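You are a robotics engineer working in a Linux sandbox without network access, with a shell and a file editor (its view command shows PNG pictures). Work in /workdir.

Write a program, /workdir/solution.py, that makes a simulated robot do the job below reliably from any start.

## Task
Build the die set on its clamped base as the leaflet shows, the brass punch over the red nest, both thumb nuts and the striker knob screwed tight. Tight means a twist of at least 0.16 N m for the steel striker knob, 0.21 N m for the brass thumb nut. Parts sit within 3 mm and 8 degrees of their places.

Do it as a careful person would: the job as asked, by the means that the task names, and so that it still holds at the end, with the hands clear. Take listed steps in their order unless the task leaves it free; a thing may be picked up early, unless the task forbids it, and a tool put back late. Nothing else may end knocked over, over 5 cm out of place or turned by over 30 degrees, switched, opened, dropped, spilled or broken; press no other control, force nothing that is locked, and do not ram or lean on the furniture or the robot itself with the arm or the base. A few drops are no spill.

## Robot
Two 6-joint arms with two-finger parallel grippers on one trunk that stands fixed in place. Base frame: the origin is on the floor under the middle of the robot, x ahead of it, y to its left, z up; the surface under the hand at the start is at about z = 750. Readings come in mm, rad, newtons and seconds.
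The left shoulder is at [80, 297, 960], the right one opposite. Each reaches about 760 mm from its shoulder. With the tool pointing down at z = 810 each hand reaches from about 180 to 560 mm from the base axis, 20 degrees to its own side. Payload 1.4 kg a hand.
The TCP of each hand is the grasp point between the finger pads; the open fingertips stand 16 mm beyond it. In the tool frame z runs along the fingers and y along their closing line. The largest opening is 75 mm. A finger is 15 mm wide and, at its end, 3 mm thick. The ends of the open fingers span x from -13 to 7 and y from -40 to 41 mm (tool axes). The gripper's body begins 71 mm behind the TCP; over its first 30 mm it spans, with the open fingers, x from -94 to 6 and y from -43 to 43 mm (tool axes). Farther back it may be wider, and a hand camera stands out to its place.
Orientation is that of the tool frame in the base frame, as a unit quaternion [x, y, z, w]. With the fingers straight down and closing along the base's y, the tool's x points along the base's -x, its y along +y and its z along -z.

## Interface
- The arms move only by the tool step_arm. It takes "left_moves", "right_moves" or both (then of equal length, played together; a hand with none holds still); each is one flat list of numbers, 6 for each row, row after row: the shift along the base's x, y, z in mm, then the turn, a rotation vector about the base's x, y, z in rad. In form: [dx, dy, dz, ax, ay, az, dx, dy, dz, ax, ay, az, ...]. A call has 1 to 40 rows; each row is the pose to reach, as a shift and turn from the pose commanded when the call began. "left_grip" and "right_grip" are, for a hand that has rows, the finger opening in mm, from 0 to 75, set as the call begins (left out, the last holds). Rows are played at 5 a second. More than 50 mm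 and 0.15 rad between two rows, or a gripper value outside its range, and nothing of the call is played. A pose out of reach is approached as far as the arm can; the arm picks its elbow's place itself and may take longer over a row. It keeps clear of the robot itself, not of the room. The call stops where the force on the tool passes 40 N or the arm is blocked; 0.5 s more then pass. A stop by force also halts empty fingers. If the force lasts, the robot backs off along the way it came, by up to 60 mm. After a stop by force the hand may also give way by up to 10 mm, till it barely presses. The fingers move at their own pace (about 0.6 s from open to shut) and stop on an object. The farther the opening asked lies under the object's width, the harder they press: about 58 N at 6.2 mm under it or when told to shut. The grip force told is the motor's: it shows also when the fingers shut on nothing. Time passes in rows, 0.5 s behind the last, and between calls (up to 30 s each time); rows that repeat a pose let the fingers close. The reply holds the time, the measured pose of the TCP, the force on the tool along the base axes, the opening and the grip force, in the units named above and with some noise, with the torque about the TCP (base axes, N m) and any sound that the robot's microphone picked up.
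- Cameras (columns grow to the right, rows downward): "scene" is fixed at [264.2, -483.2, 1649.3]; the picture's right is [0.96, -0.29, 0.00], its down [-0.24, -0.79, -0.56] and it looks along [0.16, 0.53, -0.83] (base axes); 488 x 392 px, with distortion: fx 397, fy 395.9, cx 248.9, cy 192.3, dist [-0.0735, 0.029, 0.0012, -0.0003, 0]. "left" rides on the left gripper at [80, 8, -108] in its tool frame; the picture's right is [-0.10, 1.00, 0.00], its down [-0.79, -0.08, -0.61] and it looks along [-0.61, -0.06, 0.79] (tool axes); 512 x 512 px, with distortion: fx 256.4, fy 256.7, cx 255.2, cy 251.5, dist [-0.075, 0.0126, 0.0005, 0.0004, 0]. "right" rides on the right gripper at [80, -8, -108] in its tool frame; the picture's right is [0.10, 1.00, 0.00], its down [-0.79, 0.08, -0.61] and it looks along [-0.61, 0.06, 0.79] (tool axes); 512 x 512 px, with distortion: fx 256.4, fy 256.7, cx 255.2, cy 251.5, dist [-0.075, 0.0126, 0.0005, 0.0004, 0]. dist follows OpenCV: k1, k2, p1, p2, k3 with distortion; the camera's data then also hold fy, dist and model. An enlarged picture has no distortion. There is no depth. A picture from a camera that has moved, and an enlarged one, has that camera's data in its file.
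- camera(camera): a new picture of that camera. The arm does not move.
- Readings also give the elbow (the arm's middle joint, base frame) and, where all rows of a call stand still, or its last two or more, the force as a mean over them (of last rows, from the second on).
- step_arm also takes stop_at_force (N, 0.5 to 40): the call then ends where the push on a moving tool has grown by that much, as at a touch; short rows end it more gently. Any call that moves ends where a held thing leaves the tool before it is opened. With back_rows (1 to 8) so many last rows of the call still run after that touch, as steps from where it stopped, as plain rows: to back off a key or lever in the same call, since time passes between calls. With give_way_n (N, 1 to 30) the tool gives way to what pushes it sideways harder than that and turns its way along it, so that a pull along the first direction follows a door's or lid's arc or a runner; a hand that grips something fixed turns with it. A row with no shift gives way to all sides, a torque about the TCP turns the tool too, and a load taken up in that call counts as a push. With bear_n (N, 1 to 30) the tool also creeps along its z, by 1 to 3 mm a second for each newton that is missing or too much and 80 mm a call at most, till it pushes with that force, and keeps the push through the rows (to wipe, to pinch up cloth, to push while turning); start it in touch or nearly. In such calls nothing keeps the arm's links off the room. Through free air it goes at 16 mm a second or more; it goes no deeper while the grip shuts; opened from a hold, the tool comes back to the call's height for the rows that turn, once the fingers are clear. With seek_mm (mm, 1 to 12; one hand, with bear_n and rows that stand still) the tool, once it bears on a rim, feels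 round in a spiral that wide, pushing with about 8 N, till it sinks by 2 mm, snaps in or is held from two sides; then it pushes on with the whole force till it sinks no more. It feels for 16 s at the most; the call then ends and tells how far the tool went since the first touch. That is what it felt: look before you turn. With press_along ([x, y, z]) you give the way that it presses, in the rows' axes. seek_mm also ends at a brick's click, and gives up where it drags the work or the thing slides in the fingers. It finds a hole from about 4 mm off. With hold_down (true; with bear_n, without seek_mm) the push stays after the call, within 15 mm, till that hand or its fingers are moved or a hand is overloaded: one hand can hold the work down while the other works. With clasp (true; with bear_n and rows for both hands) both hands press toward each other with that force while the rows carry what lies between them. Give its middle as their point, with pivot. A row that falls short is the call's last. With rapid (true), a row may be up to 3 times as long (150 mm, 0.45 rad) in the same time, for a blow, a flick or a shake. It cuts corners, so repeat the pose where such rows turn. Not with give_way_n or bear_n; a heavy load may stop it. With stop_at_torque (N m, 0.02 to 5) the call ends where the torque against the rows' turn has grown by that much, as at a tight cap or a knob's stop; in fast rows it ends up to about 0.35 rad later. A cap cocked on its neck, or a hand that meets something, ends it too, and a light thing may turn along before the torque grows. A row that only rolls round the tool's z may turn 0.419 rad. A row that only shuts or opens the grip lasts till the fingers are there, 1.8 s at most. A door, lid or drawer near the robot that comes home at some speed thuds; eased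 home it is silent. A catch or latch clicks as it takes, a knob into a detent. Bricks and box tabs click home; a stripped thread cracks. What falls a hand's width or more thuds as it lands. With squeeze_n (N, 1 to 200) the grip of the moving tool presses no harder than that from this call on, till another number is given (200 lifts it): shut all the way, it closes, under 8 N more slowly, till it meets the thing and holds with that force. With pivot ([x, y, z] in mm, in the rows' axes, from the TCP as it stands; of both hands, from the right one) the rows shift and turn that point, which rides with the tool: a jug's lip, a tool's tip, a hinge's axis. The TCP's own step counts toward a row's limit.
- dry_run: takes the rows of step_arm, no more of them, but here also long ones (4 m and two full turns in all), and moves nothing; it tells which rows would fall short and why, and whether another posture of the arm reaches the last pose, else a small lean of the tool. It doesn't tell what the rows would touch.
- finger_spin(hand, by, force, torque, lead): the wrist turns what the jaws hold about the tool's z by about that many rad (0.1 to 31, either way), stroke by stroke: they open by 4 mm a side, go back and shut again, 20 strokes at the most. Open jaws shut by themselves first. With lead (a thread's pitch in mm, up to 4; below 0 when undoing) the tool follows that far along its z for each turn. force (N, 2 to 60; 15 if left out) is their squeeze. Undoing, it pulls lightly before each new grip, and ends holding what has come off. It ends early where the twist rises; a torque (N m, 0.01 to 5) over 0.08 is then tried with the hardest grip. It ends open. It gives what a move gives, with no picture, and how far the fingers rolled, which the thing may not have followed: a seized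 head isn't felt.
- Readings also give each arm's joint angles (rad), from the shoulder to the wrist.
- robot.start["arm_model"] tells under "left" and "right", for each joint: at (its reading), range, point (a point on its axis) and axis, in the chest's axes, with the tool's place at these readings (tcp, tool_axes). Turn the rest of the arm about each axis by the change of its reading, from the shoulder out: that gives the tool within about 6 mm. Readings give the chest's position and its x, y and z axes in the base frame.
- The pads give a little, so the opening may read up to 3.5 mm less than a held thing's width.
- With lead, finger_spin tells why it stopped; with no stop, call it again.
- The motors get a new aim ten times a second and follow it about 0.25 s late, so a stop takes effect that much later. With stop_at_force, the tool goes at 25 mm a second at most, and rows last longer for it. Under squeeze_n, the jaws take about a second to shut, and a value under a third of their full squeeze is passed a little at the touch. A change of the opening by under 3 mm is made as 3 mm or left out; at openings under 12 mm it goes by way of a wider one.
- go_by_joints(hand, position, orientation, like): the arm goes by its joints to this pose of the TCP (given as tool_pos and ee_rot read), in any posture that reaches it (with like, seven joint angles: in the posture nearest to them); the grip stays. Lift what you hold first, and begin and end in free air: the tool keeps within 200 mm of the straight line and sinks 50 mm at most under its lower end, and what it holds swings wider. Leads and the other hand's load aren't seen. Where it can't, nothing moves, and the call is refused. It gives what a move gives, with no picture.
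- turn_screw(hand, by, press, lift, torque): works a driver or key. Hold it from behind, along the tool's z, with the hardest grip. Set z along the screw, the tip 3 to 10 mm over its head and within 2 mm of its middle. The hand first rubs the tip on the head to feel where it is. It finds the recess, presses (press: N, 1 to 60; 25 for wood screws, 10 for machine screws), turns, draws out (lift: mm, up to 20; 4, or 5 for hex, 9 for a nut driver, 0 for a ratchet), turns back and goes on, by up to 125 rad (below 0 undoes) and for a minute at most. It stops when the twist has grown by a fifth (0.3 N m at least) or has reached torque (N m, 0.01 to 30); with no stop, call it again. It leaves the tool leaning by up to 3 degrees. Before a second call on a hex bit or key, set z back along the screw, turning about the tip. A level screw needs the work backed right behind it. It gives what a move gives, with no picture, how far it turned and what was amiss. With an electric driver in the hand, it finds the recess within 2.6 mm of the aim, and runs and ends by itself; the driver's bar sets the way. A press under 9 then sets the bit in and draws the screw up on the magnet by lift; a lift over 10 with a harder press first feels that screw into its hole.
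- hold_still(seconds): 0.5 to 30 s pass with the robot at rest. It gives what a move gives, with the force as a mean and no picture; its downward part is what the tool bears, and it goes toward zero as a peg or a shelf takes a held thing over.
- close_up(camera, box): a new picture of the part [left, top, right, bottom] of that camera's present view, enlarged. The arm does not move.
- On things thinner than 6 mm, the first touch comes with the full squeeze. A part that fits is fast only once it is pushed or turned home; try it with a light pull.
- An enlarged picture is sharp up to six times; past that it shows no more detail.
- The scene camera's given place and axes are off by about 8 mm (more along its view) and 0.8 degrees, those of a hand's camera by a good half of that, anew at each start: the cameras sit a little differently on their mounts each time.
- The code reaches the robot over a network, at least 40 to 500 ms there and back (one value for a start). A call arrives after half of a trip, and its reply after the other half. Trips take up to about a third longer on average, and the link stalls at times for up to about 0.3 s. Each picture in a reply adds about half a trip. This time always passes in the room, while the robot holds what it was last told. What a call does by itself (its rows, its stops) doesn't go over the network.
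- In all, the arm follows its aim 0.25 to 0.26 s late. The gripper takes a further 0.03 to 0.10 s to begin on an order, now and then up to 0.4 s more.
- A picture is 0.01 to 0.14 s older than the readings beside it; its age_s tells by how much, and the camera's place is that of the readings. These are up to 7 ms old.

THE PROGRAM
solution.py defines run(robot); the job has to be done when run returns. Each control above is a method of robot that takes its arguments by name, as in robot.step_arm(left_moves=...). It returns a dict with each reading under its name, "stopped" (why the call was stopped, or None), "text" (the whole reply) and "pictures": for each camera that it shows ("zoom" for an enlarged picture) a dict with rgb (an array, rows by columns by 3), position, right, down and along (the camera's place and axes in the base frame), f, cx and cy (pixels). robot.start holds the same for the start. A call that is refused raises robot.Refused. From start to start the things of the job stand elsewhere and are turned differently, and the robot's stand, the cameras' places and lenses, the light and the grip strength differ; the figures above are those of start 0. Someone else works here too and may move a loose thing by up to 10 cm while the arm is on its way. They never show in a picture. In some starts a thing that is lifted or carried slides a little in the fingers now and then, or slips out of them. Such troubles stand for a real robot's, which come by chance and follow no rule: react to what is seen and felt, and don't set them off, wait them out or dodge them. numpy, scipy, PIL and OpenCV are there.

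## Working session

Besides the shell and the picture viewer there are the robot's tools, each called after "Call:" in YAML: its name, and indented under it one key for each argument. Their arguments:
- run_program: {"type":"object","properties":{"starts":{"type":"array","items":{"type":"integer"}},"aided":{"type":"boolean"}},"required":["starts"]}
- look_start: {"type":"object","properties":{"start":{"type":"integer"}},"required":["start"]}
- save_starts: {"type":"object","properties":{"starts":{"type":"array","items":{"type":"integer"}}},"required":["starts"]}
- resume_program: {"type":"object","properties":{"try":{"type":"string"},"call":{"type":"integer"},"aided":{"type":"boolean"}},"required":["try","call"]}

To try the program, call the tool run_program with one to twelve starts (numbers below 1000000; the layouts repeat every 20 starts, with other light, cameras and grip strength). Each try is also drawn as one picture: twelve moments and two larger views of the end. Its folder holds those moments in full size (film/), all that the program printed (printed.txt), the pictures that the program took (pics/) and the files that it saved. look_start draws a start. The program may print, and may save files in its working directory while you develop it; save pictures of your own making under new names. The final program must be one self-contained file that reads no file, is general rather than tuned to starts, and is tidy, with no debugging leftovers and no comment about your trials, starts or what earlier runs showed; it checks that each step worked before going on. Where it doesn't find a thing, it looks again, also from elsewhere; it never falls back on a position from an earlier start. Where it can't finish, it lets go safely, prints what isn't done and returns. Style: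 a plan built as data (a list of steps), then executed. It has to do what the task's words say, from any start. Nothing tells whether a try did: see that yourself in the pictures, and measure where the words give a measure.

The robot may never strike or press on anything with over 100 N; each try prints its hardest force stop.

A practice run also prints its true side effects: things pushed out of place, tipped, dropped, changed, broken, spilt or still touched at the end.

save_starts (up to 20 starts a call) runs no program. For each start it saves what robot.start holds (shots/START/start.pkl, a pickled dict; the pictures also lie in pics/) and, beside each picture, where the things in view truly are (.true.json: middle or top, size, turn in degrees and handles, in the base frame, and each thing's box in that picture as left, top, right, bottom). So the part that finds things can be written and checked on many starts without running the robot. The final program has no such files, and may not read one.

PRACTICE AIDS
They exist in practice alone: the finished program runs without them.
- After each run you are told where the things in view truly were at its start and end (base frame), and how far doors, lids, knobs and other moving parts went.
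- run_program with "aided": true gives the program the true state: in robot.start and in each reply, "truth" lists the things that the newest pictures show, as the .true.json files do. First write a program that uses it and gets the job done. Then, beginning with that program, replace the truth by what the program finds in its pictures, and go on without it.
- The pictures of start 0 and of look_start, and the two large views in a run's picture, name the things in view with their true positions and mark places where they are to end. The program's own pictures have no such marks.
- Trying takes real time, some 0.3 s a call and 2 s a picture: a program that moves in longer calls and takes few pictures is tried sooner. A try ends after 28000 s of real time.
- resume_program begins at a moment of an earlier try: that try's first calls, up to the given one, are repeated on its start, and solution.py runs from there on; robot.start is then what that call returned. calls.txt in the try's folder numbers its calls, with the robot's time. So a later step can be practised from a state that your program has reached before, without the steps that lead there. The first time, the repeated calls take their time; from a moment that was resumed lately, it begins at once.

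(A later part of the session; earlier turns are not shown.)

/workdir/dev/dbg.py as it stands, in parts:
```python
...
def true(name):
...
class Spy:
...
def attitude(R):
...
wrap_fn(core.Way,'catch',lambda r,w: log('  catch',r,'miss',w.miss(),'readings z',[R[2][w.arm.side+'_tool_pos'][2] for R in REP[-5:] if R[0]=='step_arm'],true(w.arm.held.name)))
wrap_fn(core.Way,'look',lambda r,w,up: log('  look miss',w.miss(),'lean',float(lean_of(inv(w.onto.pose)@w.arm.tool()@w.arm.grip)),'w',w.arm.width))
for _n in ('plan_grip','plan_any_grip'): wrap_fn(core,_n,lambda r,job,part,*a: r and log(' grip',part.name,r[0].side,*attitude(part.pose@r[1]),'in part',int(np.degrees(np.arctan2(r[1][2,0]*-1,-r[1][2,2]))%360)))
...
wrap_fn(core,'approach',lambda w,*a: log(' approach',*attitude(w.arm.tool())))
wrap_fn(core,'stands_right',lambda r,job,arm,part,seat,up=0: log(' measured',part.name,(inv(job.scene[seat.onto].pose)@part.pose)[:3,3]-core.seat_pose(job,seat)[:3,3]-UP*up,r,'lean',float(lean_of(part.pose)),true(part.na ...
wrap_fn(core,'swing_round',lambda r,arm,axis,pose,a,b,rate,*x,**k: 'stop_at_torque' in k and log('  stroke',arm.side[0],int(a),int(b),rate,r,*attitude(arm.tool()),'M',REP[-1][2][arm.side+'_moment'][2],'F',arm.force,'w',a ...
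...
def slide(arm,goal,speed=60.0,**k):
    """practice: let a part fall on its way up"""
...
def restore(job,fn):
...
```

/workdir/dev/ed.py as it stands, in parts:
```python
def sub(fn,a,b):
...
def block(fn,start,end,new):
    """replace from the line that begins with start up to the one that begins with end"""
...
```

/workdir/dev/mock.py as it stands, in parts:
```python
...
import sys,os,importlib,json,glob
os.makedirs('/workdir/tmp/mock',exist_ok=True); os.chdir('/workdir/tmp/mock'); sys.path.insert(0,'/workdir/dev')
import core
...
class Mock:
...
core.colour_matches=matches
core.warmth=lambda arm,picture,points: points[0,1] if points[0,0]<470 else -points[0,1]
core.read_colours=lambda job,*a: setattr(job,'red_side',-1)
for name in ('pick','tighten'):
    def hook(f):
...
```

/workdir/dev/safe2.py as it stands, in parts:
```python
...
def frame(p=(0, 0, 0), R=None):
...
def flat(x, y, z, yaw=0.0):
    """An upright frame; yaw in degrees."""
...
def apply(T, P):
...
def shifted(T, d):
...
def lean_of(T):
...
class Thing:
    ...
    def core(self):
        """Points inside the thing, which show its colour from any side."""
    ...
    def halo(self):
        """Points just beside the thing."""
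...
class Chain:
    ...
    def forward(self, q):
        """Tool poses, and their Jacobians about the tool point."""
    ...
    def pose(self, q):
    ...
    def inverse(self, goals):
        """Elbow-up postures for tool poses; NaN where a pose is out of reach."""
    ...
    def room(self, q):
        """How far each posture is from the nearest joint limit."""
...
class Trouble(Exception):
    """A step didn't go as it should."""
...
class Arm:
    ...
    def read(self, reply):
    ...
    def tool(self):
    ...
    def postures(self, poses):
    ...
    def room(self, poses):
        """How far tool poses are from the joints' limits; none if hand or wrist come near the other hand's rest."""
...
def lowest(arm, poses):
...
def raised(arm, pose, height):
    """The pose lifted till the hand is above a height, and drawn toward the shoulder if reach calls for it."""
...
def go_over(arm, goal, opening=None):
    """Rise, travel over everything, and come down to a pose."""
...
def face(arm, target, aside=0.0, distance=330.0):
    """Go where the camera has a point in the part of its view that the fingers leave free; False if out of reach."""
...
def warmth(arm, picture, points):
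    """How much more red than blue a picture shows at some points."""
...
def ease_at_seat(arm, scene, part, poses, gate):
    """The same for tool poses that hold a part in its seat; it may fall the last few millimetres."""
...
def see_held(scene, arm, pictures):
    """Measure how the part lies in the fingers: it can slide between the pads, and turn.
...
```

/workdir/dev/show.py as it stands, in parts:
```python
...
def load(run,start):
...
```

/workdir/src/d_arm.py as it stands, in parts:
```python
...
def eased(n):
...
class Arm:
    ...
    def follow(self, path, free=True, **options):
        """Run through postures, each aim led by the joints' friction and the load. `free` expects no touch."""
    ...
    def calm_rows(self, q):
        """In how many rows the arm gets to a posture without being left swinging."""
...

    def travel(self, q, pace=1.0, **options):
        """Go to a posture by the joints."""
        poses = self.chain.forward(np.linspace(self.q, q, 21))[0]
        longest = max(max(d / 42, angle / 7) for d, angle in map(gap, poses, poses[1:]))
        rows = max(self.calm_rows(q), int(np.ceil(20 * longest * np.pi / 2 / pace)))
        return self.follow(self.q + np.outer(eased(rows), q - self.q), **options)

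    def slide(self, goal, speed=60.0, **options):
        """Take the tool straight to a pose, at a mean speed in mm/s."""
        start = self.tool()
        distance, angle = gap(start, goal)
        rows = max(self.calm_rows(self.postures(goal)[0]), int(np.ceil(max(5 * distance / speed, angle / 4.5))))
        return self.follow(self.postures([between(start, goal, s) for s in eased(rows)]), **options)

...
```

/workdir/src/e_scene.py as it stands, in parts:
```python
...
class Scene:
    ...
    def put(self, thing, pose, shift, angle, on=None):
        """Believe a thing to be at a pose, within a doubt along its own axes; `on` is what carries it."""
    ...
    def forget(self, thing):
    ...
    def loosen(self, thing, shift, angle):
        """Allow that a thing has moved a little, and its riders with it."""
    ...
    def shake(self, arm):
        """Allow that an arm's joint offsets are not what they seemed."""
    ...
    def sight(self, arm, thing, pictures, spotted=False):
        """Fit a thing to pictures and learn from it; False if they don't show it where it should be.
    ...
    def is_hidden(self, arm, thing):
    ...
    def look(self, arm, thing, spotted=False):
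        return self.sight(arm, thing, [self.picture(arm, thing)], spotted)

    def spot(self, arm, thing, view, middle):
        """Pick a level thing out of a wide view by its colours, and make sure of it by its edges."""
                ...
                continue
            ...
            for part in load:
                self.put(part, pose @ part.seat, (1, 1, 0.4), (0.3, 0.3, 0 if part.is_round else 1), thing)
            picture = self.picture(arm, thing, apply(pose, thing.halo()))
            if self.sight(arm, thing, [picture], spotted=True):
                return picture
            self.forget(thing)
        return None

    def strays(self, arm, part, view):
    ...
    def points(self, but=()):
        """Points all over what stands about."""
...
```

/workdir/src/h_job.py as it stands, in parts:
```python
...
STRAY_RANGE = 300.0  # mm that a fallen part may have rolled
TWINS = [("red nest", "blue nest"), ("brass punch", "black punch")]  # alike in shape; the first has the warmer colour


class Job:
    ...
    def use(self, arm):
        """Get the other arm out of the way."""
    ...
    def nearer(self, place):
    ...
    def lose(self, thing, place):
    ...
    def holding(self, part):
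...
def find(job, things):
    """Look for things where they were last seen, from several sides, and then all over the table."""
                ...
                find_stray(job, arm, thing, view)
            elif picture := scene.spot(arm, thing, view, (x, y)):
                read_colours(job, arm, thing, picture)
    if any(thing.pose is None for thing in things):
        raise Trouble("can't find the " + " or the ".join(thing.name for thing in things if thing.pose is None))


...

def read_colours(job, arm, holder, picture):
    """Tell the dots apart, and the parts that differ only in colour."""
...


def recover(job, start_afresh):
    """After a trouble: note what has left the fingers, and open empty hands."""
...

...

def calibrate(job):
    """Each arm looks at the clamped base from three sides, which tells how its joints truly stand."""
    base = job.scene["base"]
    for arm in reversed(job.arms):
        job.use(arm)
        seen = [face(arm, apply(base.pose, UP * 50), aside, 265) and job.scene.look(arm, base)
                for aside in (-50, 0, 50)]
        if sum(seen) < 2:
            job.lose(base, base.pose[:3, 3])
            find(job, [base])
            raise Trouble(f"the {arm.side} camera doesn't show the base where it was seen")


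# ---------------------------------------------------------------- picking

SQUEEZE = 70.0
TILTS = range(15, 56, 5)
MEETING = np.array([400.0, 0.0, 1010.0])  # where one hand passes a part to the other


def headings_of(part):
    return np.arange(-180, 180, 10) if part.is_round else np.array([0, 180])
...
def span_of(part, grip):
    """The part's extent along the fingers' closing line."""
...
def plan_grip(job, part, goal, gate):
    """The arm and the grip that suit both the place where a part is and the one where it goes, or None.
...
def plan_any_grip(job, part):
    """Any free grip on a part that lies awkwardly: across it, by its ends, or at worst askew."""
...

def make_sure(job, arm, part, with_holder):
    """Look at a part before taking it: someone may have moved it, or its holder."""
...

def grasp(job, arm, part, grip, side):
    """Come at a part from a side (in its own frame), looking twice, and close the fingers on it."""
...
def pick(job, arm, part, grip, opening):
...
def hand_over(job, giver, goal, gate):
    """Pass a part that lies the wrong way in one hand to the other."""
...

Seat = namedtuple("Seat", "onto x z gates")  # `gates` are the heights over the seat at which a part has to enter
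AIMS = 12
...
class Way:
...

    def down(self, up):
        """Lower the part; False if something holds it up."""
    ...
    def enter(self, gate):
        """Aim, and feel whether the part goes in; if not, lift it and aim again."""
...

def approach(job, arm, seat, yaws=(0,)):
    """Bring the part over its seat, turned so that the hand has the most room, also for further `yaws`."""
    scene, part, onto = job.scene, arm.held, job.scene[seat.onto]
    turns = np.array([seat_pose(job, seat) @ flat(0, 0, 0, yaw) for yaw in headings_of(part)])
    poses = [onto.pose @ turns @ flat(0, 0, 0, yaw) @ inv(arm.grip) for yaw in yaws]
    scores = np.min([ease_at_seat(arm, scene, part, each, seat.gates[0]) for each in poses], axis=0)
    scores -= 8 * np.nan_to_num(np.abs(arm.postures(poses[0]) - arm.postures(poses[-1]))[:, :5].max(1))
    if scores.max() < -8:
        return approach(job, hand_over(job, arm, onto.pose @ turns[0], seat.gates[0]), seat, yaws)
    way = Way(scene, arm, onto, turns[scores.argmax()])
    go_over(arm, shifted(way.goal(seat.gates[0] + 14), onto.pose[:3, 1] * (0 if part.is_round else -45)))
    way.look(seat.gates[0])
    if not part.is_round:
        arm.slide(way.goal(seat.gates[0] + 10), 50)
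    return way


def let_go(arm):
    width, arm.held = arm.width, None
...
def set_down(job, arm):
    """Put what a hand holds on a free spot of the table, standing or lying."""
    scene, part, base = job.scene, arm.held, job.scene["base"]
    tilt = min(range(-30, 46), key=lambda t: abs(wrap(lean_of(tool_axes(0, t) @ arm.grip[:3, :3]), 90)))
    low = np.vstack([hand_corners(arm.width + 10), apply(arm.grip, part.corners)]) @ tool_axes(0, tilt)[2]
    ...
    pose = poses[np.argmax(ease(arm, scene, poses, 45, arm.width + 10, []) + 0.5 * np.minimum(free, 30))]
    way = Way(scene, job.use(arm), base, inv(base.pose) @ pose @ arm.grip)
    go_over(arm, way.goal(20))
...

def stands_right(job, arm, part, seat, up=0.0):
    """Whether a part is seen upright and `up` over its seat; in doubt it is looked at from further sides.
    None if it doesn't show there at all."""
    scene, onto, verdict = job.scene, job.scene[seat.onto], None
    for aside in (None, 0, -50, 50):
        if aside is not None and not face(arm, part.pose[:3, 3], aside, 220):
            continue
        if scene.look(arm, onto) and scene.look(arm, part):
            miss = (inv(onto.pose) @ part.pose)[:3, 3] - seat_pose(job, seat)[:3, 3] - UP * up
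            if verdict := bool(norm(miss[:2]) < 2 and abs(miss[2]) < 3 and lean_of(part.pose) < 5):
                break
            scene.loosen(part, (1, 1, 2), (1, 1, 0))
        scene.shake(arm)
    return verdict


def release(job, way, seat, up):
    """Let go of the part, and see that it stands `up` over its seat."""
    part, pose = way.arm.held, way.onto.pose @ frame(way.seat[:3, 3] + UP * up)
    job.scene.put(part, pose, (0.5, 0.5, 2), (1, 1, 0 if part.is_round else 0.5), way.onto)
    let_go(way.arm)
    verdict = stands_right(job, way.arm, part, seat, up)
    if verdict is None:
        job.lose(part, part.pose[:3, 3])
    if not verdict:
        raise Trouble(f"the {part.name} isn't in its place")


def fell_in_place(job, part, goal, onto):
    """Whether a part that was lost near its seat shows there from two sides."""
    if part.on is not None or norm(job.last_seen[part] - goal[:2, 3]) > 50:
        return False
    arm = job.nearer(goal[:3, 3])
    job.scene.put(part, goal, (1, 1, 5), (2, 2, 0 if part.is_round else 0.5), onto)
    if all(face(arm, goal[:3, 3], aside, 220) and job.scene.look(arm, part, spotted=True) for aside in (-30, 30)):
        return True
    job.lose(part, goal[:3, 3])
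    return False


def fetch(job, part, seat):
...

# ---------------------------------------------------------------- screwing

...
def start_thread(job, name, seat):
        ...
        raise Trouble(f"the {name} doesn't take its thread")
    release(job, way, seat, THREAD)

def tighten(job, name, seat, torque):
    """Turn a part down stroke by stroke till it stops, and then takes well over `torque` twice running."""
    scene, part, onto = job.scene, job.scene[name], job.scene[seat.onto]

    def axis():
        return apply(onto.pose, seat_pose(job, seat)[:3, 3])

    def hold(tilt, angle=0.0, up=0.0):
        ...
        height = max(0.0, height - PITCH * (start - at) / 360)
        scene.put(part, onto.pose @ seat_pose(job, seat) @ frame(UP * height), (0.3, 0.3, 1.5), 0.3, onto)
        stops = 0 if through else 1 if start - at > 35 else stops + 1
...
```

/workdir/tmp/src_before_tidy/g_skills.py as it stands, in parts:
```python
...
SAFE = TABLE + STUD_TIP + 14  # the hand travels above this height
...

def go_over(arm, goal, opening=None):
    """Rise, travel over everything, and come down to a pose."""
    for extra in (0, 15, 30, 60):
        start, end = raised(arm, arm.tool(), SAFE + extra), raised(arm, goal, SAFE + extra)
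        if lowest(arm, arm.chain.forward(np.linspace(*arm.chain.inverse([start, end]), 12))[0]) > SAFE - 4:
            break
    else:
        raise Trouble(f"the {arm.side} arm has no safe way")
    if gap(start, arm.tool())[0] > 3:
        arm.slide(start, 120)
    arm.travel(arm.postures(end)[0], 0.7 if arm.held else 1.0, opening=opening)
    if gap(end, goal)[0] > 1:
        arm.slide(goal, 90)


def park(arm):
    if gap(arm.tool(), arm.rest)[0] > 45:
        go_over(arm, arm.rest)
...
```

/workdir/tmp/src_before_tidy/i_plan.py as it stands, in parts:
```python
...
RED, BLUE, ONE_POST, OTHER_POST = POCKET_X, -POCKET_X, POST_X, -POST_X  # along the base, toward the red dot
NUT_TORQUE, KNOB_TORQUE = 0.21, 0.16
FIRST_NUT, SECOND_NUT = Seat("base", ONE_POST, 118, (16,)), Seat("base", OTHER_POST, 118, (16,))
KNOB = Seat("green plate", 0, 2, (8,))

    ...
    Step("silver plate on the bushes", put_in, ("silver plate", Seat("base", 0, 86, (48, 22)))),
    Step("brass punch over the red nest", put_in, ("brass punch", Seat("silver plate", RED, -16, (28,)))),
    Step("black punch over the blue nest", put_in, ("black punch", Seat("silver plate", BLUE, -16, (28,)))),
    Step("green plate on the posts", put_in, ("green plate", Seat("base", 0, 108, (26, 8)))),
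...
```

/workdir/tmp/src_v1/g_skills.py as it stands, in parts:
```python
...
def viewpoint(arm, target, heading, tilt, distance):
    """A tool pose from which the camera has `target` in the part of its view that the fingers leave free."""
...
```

```bash
cd /workdir; cp -r src tmp/src_before_stack; cd dev; cat > e20.py <<'E'
from ed import *
H='src/h_job.py'
sub(H,'''TWINS = [("red nest", "blue nest"), ("brass punch", "black punch")]  # alike in shape; the first has the warmer colour
''','')
sub(H,'''            elif picture := scene.spot(arm, thing, view, (x, y)):
                read_colours(job, arm, thing, picture)
''','''            else:
                scene.spot(arm, thing, view, (x, y))
''')
block(H,'def read_colours','def recover','')
block(H,'def calibrate','# ---------------------------------------------------------------- picking','''def calibrate(job):
    """Each arm looks at the clamped base from three sides: that tells how its joints truly stand,
    and which of the dots is the red one."""
    base, lead = job.scene["base"], 0.0
    for arm in reversed(job.arms):
        job.use(arm)
        seen = 0
        for aside in (-50, 0, 50):
            if face(arm, apply(base.pose, UP * 50), aside, 265) and (picture := job.scene.look(arm, base)):
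                lead += sum(dot[0, 0] * warmth(arm, picture, apply(base.pose, dot)) for dot in base.dots)
                seen += 1
        if seen < 2:
            job.lose(base, base.pose[:3, 3])
            find(job, [base])
            raise Trouble(f"the {arm.side} camera doesn't show the base where it was seen")
    job.red_side = np.sign(lead)


''')
sub(H,'''MEETING = np.array([400.0, 0.0, 1010.0])  # where one hand passes a part to the other
''','''MEETING = np.array([400.0, 0.0, 1010.0])  # where one hand passes a part to the other
TWINS = [("red nest", "blue nest"), ("brass punch", "black punch")]  # alike in shape; the first has the warm colour
WARM = 0.45
''')
block(H,'def make_sure','def grasp','''def check_colour(scene, arm, part, picture):
    """Two parts on a holder that differ only in colour change names if one of them shows the other's."""
    for warm, cold in ((scene[a], scene[b]) for a, b in TWINS):
        if part in (warm, cold) and warm.on is cold.on is not None and part.on.colour == "wood":
            if (warmth(arm, picture, apply(part.pose, part.core())) > WARM) != (part is warm):
                for twin, place in ((warm, cold.seat), (cold, warm.seat)):
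                    scene.put(twin, part.on.pose @ place, (1, 1, 0.4), (0.3, 0.3, 0), part.on)
                raise Trouble(f"the {warm.name} and the {cold.name} lie the other way round")


def make_sure(job, arm, part, with_holder):
    """Look at a part before taking it: someone may have moved it, or its holder."""
    scene, holder = job.scene, part.on
    if with_holder and holder is not None and holder.colour == "wood":
        scene.loosen(holder, (3, 3, 0), (0, 0, 1.5))
        if not scene.look(arm, holder):
            job.lose(holder, holder.pose[:3, 3])
            raise Trouble(f"the {holder.name} isn't where it was")
    if scene.is_hidden(arm, part):
        return
    if picture := scene.look(arm, part):
        check_colour(scene, arm, part, picture)
    elif not with_holder:
        make_sure(job, arm, part, True)
    else:
        job.lose(part, part.pose[:3, 3])
        raise Trouble(f"the {part.name} isn't where it was")


''')
block(H,'Seat = namedtuple','    def down(self, up)','''Seat = namedtuple("Seat", "x z gates")  # a place on the base, and the heights over it at which a part has to enter
AIMS = 12
THREAD, FIRST_TURN = 7.5, 30  # how far over its seat a part's thread begins, and the degrees that catch it


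def seat_pose(job, seat, up=0.0):
    return job.scene["base"].pose @ frame((seat.x * job.red_side, 0, seat.z + up))


def believe_seated(job, part, seat, up=0.0):
    angle = (1, 1, 0 if part.is_round else 0.5)
    job.scene.put(part, seat_pose(job, seat, up), (0.5, 0.5, 2), angle, job.scene["base"])


class Way:
    """The straight way down to a pose for the part in a hand. It is kept in the frame of the base."""

    def __init__(self, scene, arm, pose):
        self.scene, self.arm, self.base = scene, arm, scene["base"]
        self.end = inv(self.base.pose) @ pose
        self.aside, self.trim = np.zeros(3), np.zeros(3)  # where it aims, and what makes up for the arm's misses

    def goal(self, up, yaw=0.0):
        aim = frame(UP * up + self.aside + self.trim)
        return self.base.pose @ aim @ self.end @ flat(0, 0, 0, yaw) @ inv(self.arm.grip)

    def miss(self):
        return (inv(self.base.pose) @ self.arm.tool() @ self.arm.grip)[:3, 3] - self.end[:3, 3]

    def look(self, up):
        """Measure the part in the hand, and the base with all that is built on it, from one viewpoint."""
        scene, arm, part = self.scene, self.arm, self.arm.held
        for _ in range(3):
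            if part.is_round:
                entry = apply(self.base.pose @ self.end, UP * max(0, up - 12))
                pictures = [scene.picture(arm, self.base), scene.picture(arm, part, entry)]
            else:
                pictures = [scene.picture(arm, self.base, apply(arm.tool() @ arm.grip, part.corners))]
            unseen = self.base if see_held(scene, arm, pictures) else part
            if unseen is self.base and scene.sight(arm, self.base, pictures):
                return
            scene.shake(arm)
        raise Trouble(f"the {unseen.name} doesn't show where it should be")

    def aim(self, gate, attempt):
        """Come down to just above a gate. Later attempts aim aside, most along the line of sight."""
        self.aside = np.zeros(3)
        self.arm.slide(self.goal(gate + 6), 30, free=False)
        if attempt % 4 == 3:
            self.scene.shake(self.arm)
        self.look(gate)
        across = self.base.pose[:3, :3].T @ self.arm.tool()[:3, 1]
        radius, angle = 0.3 * max(0, attempt - 1), 2.4 * attempt
        self.aside = radius * (np.cos(angle) * np.cross(across, UP) + 0.4 * np.sin(angle) * across)
        for up in (3.5, 2, 1.5, 1.5):
            self.arm.slide(self.goal(gate + up), 25, free=False)
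            error = self.miss() - self.aside - UP * (gate + up)
            self.trim = np.clip(self.trim - 0.6 * error, -4, 4)
            if up < 3 and norm(error[:2]) < 0.7:
                break

''')
block(H,'def approach','def let_go','''def approach(job, arm, seat, yaws=(0,)):
    """Bring the part over its seat, turned so that the hand has the most room, also for further `yaws`."""
    scene, part = job.scene, arm.held
    turns = np.array([seat_pose(job, seat) @ flat(0, 0, 0, yaw) for yaw in headings_of(part)])
    poses = [turns @ flat(0, 0, 0, yaw) @ inv(arm.grip) for yaw in yaws]
    scores = np.min([ease_at_seat(arm, scene, part, each, seat.gates[0]) for each in poses], axis=0)
    scores -= 8 * np.nan_to_num(np.abs(arm.postures(poses[0]) - arm.postures(poses[-1]))[:, :5].max(1))
    if scores.max() < -8:
        return approach(job, hand_over(job, arm, turns[0], seat.gates[0]), seat, yaws)
    way = Way(scene, arm, turns[scores.argmax()])
    go_over(arm, shifted(way.goal(seat.gates[0] + 14), way.base.pose[:3, 1] * (0 if part.is_round else -45)))
    way.look(seat.gates[0])
    if not part.is_round:
        arm.slide(way.goal(seat.gates[0] + 10), 50)
    return way


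''')
sub(H,'''    scene, part, base = job.scene, arm.held, job.scene["base"]
''','''    scene, part = job.scene, arm.held
''')
sub(H,'''Way(scene, job.use(arm), base, inv(base.pose) @ pose @ arm.grip)''','''Way(scene, job.use(arm), pose @ arm.grip)''')
block(H,'def stands_right','# ---------------------------------------------------------------- screwing','''def stands_right(job, arm, part, seat, up=0.0):
    """Whether a part is seen upright and `up` over its seat; in doubt it is looked at from further sides.
    None if it doesn't show there at all."""
    scene, verdict = job.scene, None
    for aside in (None, 0, -50, 50):
        if aside is not None and not face(arm, part.pose[:3, 3], aside, 220):
            continue
        if scene.look(arm, scene["base"]) and scene.look(arm, part):
            miss = (part.pose - seat_pose(job, seat, up))[:3, 3]
            if verdict := bool(norm(miss[:2]) < 2 and abs(miss[2]) < 3 and lean_of(part.pose) < 5):
                believe_seated(job, part, seat, up)
                break
            scene.loosen(part, (1, 1, 2), (1, 1, 0))
        scene.shake(arm)
    return verdict


def release(job, arm, seat, up):
    """Let go of the part, and see that it stands `up` over its seat."""
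    part = arm.held
    believe_seated(job, part, seat, up)
    let_go(arm)
    verdict = stands_right(job, arm, part, seat, up)
    if verdict is None:
        job.lose(part, part.pose[:3, 3])
    if not verdict:
        raise Trouble(f"the {part.name} isn't in its place")


def fell_in_place(job, part, seat):
    """Whether a part that was lost near its seat shows there from two sides."""
    place = seat_pose(job, seat)[:3, 3]
    if part.on is not None or norm(job.last_seen[part] - place[:2]) > 50:
        return False
    arm = job.nearer(place)
    believe_seated(job, part, seat)
    job.scene.loosen(part, (1, 1, 4.5), (1.5, 1.5, 0))
    if all(face(arm, place, aside, 220) and job.scene.look(arm, part, spotted=True) for aside in (-30, 30)):
        return True
    job.lose(part, place)
    return False


def fetch(job, part, seat):
    """The arm that holds a part, after finding and picking it if need be."""
    arm = job.holding(part)
    if arm is None:
        if part.pose is None and not fell_in_place(job, part, seat):
            find(job, [part.on or part])
        plan = plan_grip(job, part, seat_pose(job, seat), seat.gates[0])
        arm, grip = plan or plan_any_grip(job, part)
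        pick(job, arm, part, grip, part.width + 14 if plan else span_of(part, grip) + 9)
        if not plan:
            set_down(job, arm)
            raise Trouble(f"the {part.name} had to be moved into the open")
    return arm


def put_in(job, name, seat):
    way = approach(job, fetch(job, job.scene[name], seat), seat)
    for gate in seat.gates:
        way.enter(gate)
    all(way.down(up) for up in (2.5, -1, -3) if up < seat.gates[-1] - 8)
    if way.miss()[2] > min(8, seat.gates[-1] / 2):
        raise Trouble(f"the {name} sticks above its place")
    release(job, way.arm, seat, 0)


''')
sub(H,'release(job, way, seat, THREAD)','release(job, way.arm, seat, THREAD)')
sub(H,'''    scene, part, onto = job.scene, job.scene[name], job.scene[seat.onto]

    def axis():
        return apply(onto.pose, seat_pose(job, seat)[:3, 3])
''','''    scene, part = job.scene, job.scene[name]

    def axis():
        return seat_pose(job, seat)[:3, 3]
''')
sub(H,'scene.look(arm, onto)\n            arm.slide(hold','scene.look(arm, scene["base"])\n            arm.slide(hold')
sub(H,'scene.put(part, onto.pose @ seat_pose(job, seat) @ frame(UP * height), (0.3, 0.3, 1.5), 0.3, onto)','believe_seated(job, part, seat, height)')
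E_='src/e_scene.py'
sub(E_,'''        return self.sight(arm, thing, [self.picture(arm, thing)], spotted)
''','''        """A new picture that shows a thing where it should be, or None."""
        picture = self.picture(arm, thing)
        return picture if self.sight(arm, thing, [picture], spotted) else None
''')
sub(E_,'''            picture = self.picture(arm, thing, apply(pose, thing.halo()))
            if self.sight(arm, thing, [picture], spotted=True):
                return picture
            self.forget(thing)
        return None
''','''            if self.sight(arm, thing, [self.picture(arm, thing, apply(pose, thing.halo()))], spotted=True):
                return
            self.forget(thing)
''')
P='src/i_plan.py'
s=open('/workdir/'+P).read().replace('Seat("base", ','Seat(').replace('Seat("green plate", 0, 2,','Seat(0, 110,').replace('Seat("silver plate", RED, -16,','Seat(RED, 70,').replace('Seat("silver plate", BLUE, -16,','Seat(BLUE, 70,')
s=s.replace('''FIRST_NUT, SECOND_NUT = Seat(ONE_POST, 118, (16,)), Seat(OTHER_POST, 118, (16,))
KNOB = Seat(0, 110, (8,))''','''FIRST_NUT, SECOND_NUT, KNOB = Seat(ONE_POST, 118, (16,)), Seat(OTHER_POST, 118, (16,)), Seat(0, 110, (8,))''')
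open('/workdir/'+P,'w').write(s)
D='dev/dbg.py'
sub(D,'inv(w.onto.pose)','inv(w.base.pose)')
sub(D,"(inv(job.scene[seat.onto].pose)@part.pose)[:3,3]-core.seat_pose(job,seat)[:3,3]-UP*up,r,'lean',float(lean_of(part.pose)),true(part.name)))","r,true(part.name)))")
M='dev/mock.py'
sub(M,'''core.warmth=lambda arm,picture,points: points[0,1] if points[0,0]<470 else -points[0,1]
core.read_colours=lambda job,*a: setattr(job,'red_side',-1)
''','''core.warmth=lambda arm,picture,points: points[0,1]
core.check_colour=lambda *a: None
''')
E
python3 e20.py; grep -n "onto" ../src/*.py; sed -n 1,30p ../src/i_plan.py; python3 mock.py 14 19
```

```text
../src/h_job.py:387:        """Press the part onto its thread and turn it a little; True if it then stays under a light pull."""
../src/h_job.py:533:    """Set a threaded part onto its thread, and turn it till that has caught."""
# ---------------------------------------------------------------- the plan

Step = namedtuple("Step", "words skill arguments")

RED, BLUE, ONE_POST, OTHER_POST = POCKET_X, -POCKET_X, POST_X, -POST_X  # along the base, toward the red dot
NUT_TORQUE, KNOB_TORQUE = 0.21, 0.16
FIRST_NUT, SECOND_NUT, KNOB = Seat(ONE_POST, 118, (16,)), Seat(OTHER_POST, 118, (16,)), Seat(0, 110, (8,))

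PLAN = [
    Step("find the base and the parts", find_all, ()),
    Step("take the measure of the arms", calibrate, ()),
    Step("red nest in the pocket by the red dot", put_in, ("red nest", Seat(RED, 10, (8,)))),
    Step("blue nest in the pocket by the blue dot", put_in, ("blue nest", Seat(BLUE, 10, (8,)))),
    Step("first spring on its post", put_in, ("first spring", Seat(ONE_POST, 18, (116, 98)))),
    Step("second spring on its post", put_in, ("second spring", Seat(OTHER_POST, 18, (116, 98)))),
    Step("first bush on its spring", put_in, ("first bush", Seat(ONE_POST, 78, (56, 38)))),
    Step("second bush on its spring", put_in, ("second bush", Seat(OTHER_POST, 78, (56, 38)))),
    Step("silver plate on the bushes", put_in, ("silver plate", Seat(0, 86, (48, 22)))),
    Step("brass punch over the red nest", put_in, ("brass punch", Seat(RED, 70, (28,)))),
    Step("black punch over the blue nest", put_in, ("black punch", Seat(BLUE, 70, (28,)))),
    Step("green plate on the posts", put_in, ("green plate", Seat(0, 108, (26, 8)))),
    Step("first thumb nut on its post", start_thread, ("first nut", FIRST_NUT)),
    Step("first thumb nut tight", tighten, ("first nut", FIRST_NUT, NUT_TORQUE)),
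    Step("second thumb nut on its post", start_thread, ("second nut", SECOND_NUT)),
    Step("second thumb nut tight", tighten, ("second nut", SECOND_NUT, NUT_TORQUE)),
    Step("striker knob in the green plate", start_thread, ("knob", KNOB)),
    Step("striker knob tight", tighten, ("knob", KNOB, KNOB_TORQUE)),
]
ATTEMPTS = 9

14 922 388 ['The die set is built.\n'] ('49 39 19 34 20 29 29 44 30 30 19 29 39', {})
19 930 393 ['The die set is built.\n'] ('49 40 20 34 20 30 29 29 24 29 20 29 54', {})
```

```bash
cd /workdir/dev; cat > t55.py <<'E'
from mock import *
def setup(s,step,fitno):
    r=CUR[0]=Mock(s%20); r.n=s%20; dbg.LOGF=open('logx.txt','w')
    job=core.Job(dbg.Spy(r)); dbg.JOB[0]=job; dbg.restore(job,f'/workdir/runs/034_start{s}/st/{step:02d}.pkl')
    F=pickle.load(open(f'/workdir/runs/034_start{s}/fits.pkl','rb'))[fitno]
    arm=job.arms[F['side']=='right']; arm.q=F['q']; arm.offsets=F['offsets']; arm.held=job.scene[F['held']]; arm.grip=F['grip']; arm.width=F['width']; arm.held.pose=arm.held.on=None
    return job,arm
job,arm=setup(214,11,121)
seat=core.PLAN[11].arguments[1]; part=arm.held
turns=np.array([seat_pose(job,seat)@flat(0,0,0,y) for y in (0,180)])
print(ease_at_seat(arm,job.scene,part,turns@inv(arm.grip),26), dbg.attitude(arm.tool()),arm.tool()[:3,3])
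for T in turns:
    goal=shifted(Way(job.scene,arm,T).goal(40),job.scene['base'].pose[:3,1]*-45)
    for extra in (0,15,30,60):
        a,b=raised(arm,arm.tool(),SAFE+extra),raised(arm,goal,SAFE+extra); Q=arm.chain.inverse([a,b])
        print(extra,dbg.attitude(goal),Q.round(2).tolist(),arm.room([a,b]),[int(lowest(arm,[T])-SAFE) for T in arm.chain.forward(np.linspace(*Q,8))[0]] if np.isfinite(Q).all() else '')
print(arm.chain.limits)
E
python3 t55.py
```

```text
[-inf 11.2] ('head', -85, 'tilt', 35, 'bank', 0) [ 553.18 -257.77  815.54]
0 ('head', -89, 'tilt', 35, 'bank', 0) [[0.22, 0.78, 1.02, 1.43, 2.18, 1.73], [nan, nan, nan, nan, nan, nan]] [ 0.06 -1.  ] 
15 ('head', -89, 'tilt', 35, 'bank', 0) [[0.23, 0.66, 1.16, 1.42, 2.18, 1.74], [nan, nan, nan, nan, nan, nan]] [ 0.08 -1.  ] 
30 ('head', -89, 'tilt', 35, 'bank', 0) [[0.23, 0.59, 1.22, 1.44, 2.18, 1.75], [nan, nan, nan, nan, nan, nan]] [ 0.06 -1.  ] 
60 ('head', -89, 'tilt', 35, 'bank', 0) [[nan, nan, nan, nan, nan, nan], [nan, nan, nan, nan, nan, nan]] [-1. -1.] 
0 ('head', 90, 'tilt', 34, 'bank', 0) [[0.22, 0.78, 1.02, 1.43, 2.18, 1.73], [0.57, 0.65, 1.26, 0.88, 1.07, -0.92]] [0.06 0.62] [0, -21, -38, -46, -46, -38, -21, 0]
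15 ('head', 90, 'tilt', 34, 'bank', 0) [[0.23, 0.66, 1.16, 1.42, 2.18, 1.74], [0.57, 0.65, 1.21, 0.94, 1.07, -0.92]] [0.08 0.56] [15, -6, -24, -31, -32, -24, -7, 14]
30 ('head', 90, 'tilt', 34, 'bank', 0) [[0.23, 0.59, 1.22, 1.44, 2.18, 1.75], [0.57, 0.64, 1.15, 0.99, 1.07, -0.92]] [0.06 0.5 ] [30, 8, -9, -17, -17, -9, 7, 29]
60 ('head', 90, 'tilt', 34, 'bank', 0) [[nan, nan, nan, nan, nan, nan], [0.57, 0.66, 1.01, 1.12, 1.07, -0.92]] [-1.    0.37] 
[[-2.58  3.02]
 [-1.54  2.06]
 [ 0.5   3.05]
 [-1.54  1.54]
 [ 0.03  3.11]
 [-2.06  2.06]]
```

```bash
cd /workdir/dev; cat > t56.py <<'E'
exec(open('t55.py').read().split('job,arm=setup(214')[0])
job,arm=setup(219,16,186)
def go(arm,goal,opening=None):
    e=raised(arm,goal,SAFE); print(goal[:3,3],dbg.attitude(goal),arm.room([goal,e]),arm.postures([goal,e]).round(2).tolist()); raise SystemExit
core.go_over=go; core.Job.use=lambda j,a:a
core.set_down(job,arm)
E
python3 t56.py
```

```text
[340.07 120.01 794.77] ('head', -89, 'tilt', 30, 'bank', 0) [0.42 0.07] [[0.84, 0.91, 1.46, 1.11, 1.9, -0.73], [0.85, 0.65, 1.38, 1.46, 1.89, -0.72]]
```

```bash
cd /workdir/dev; grep -n "travel" ../src/*.py *.py | grep -v "^e[0-9]" | head; cat > e21.py <<'E'
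from ed import *
block('src/g_skills.py','def go_over','def park','''def go_over(arm, goal, opening=None):
    """Rise, travel by the joints over everything, and come down to a pose."""
    start, end = raised(arm, arm.tool(), SAFE), raised(arm, goal, SAFE)
    if gap(start, arm.tool())[0] > 3:
        arm.slide(start, 120)
    poses = arm.chain.forward(np.linspace(arm.q, arm.postures(end)[0], 21) + arm.offsets)[0]
    if not np.isfinite(poses).all():
        raise Trouble("a pose is out of reach")
    path = arm.postures([shifted(T, UP * max(0.0, SAFE - 3 - lowest(arm, [T]))) for T in poses])
    if not np.isfinite(path).all():
        raise Trouble(f"the {arm.side} arm has no safe way")
    arm.travel(path, 0.7 if arm.held else 1.0, opening=opening)
    if gap(end, goal)[0] > 1:
        arm.slide(goal, 90)


''')
block('src/d_arm.py','    def travel','    def slide','''    def travel(self, path, pace=1.0, **options):
        """Go smoothly by way of some postures, the first of which is the present one."""
        poses, legs = self.chain.forward(path)[0], len(path) - 1
        longest = max(max(d / 42, angle / 7) for d, angle in map(gap, poses, poses[1:]))
        rows = max(self.calm_rows(path[-1]), int(np.ceil(legs * longest * np.pi / 2 / pace)))
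        return self.follow(np.transpose([np.interp(legs * eased(rows), range(legs + 1), q) for q in path.T]), **options)

''')
sub('src/h_job.py','range(-30, 46)','range(-30, 56)')
E
python3 e21.py; time bash mockall.sh
```

```text
../src/d_arm.py:165:    def travel(self, q, pace=1.0, **options):
../src/g_skills.py:3:SAFE = TABLE + STUD_TIP + 14  # the hand travels above this height
../src/g_skills.py:35:    """Rise, travel over everything, and come down to a pose."""
../src/g_skills.py:44:    arm.travel(arm.postures(end)[0], 0.7 if arm.held else 1.0, opening=opening)
safe1.py:830:    def travel(self, q, pace=1.0, **options):
safe1.py:1009:SAFE = TABLE + STUD_TIP + 14  # the hand travels above this height
safe1.py:1036:    """Rise, travel over everything, and come down to a pose."""
safe1.py:1043:    arm.travel(arm.postures(end)[0], 0.7 if arm.held else 1.0, opening=opening)
safe2.py:894:    def travel(self, q, pace=1.0, **options):
safe2.py:1152:SAFE = TABLE + STUD_TIP + 14  # the hand travels above this height
0 906 389 ['OK'] ('49 39 20 34 19 30 29 44 30 21 19 29 39', {})
1 941 392 ['OK'] ('49 40 20 34 20 30 29 34 25 29 19 29 44', {})
2 915 389 ['OK'] ('49 39 20 34 20 29 29 34 25 29 19 29 25', {})
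3 906 389 ['OK'] ('49 39 20 34 19 30 29 44 39 29 19 29 49', {})
4 912 390 ['OK'] ('49 40 20 34 19 29 29 44 30 29 19 29 35', {})
5 900 388 ['OK'] ('49 40 20 34 20 29 29 44 34 29 19 29 44', {})
6 902 387 ['OK'] ('49 39 20 34 20 29 29 25 39 29 20 29 34', {})
7 902 388 ['OK'] ('49 39 20 34 19 29 29 35 24 29 20 29 44', {})
8 922 390 ['OK'] ('49 40 20 34 20 29 29 44 34 34 19 29 44', {})
9 907 387 ['OK'] ('49 39 20 34 20 29 29 25 29 29 20 29 24', {})
10 912 389 ['OK'] ('49 40 20 34 20 29 29 44 39 29 19 29 44', {})
11 954 393 ['OK'] ('49 40 20 34 19 29 29 34 49 29 19 29 44', {})
12 905 390 ['OK'] ('49 40 20 34 20 29 29 30 34 42 20 29 39', {})
13 915 390 ['OK'] ('49 39 20 34 20 30 29 40 30 29 19 29 39', {})
14 923 389 ['OK'] ('49 39 20 34 19 29 29 44 30 30 20 29 39', {})
15 909 389 ['OK'] ('49 39 29 44 24 40 19 34 39 19 24 44 35', {})
16 939 392 ['OK'] ('49 40 20 34 19 29 29 40 39 29 19 29 44', {})
17 951 392 ['OK'] ('49 40 20 35 20 30 29 39 30 25 19 29 39', {})
18 902 388 ['OK'] ('49 39 20 34 20 29 29 49 34 29 20 29 39', {})
19 918 392 ['OK'] ('49 40 20 34 20 29 29 29 24 29 19 30 54', {})
real	5m31.579s
user	10m37.694s
sys	0m4.753s
```

```bash
cd /workdir; cat dev/sol_dev.py; cp dev/sol_dev.py solution.py; cat dev/build.py; cat dev/t47.py
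```

```text
import os, sys
os.environ['OMP_NUM_THREADS']=os.environ['OPENBLAS_NUM_THREADS']='1'
sys.path.insert(0,'/workdir/dev')
import dbg
def run(robot): dbg.run(robot)
import glob
parts=[open(f).read().strip('\n') for f in sorted(glob.glob('/workdir/src/*.py'))]
open('/workdir/solution.py','w').write('\n\n\n'.join(parts)+'\n')
import re,glob,collections,numpy as np
D=collections.defaultdict(list)
for f in sorted(glob.glob('/workdir/runs/02[2-8]*/log.txt')+glob.glob('/workdir/runs/03[3-9]*/log.txt')):
    step=None; last=None; att=''
    for l in open(f):
        m=re.search(r'STEP (\d+)',l)
        if m: step=int(m[1])
        m=re.search(r'approach head (-?\d+) tilt (\d+)',l)
        if m: att=m[2]
        m=re.search(r' aim (\d+) (\d+)',l)
        if m:
            if int(m[2])==0: D[step,int(m[1])].append([0,att])
            elif D[step,int(m[1])]: D[step,int(m[1])][-1][0]=int(m[2])
for k in sorted(D): v=D[k]; print(k,len(v),'mean %.2f'%np.mean([x[0] for x in v]),[(a,int(t)) for a,t in v if a>1])
```

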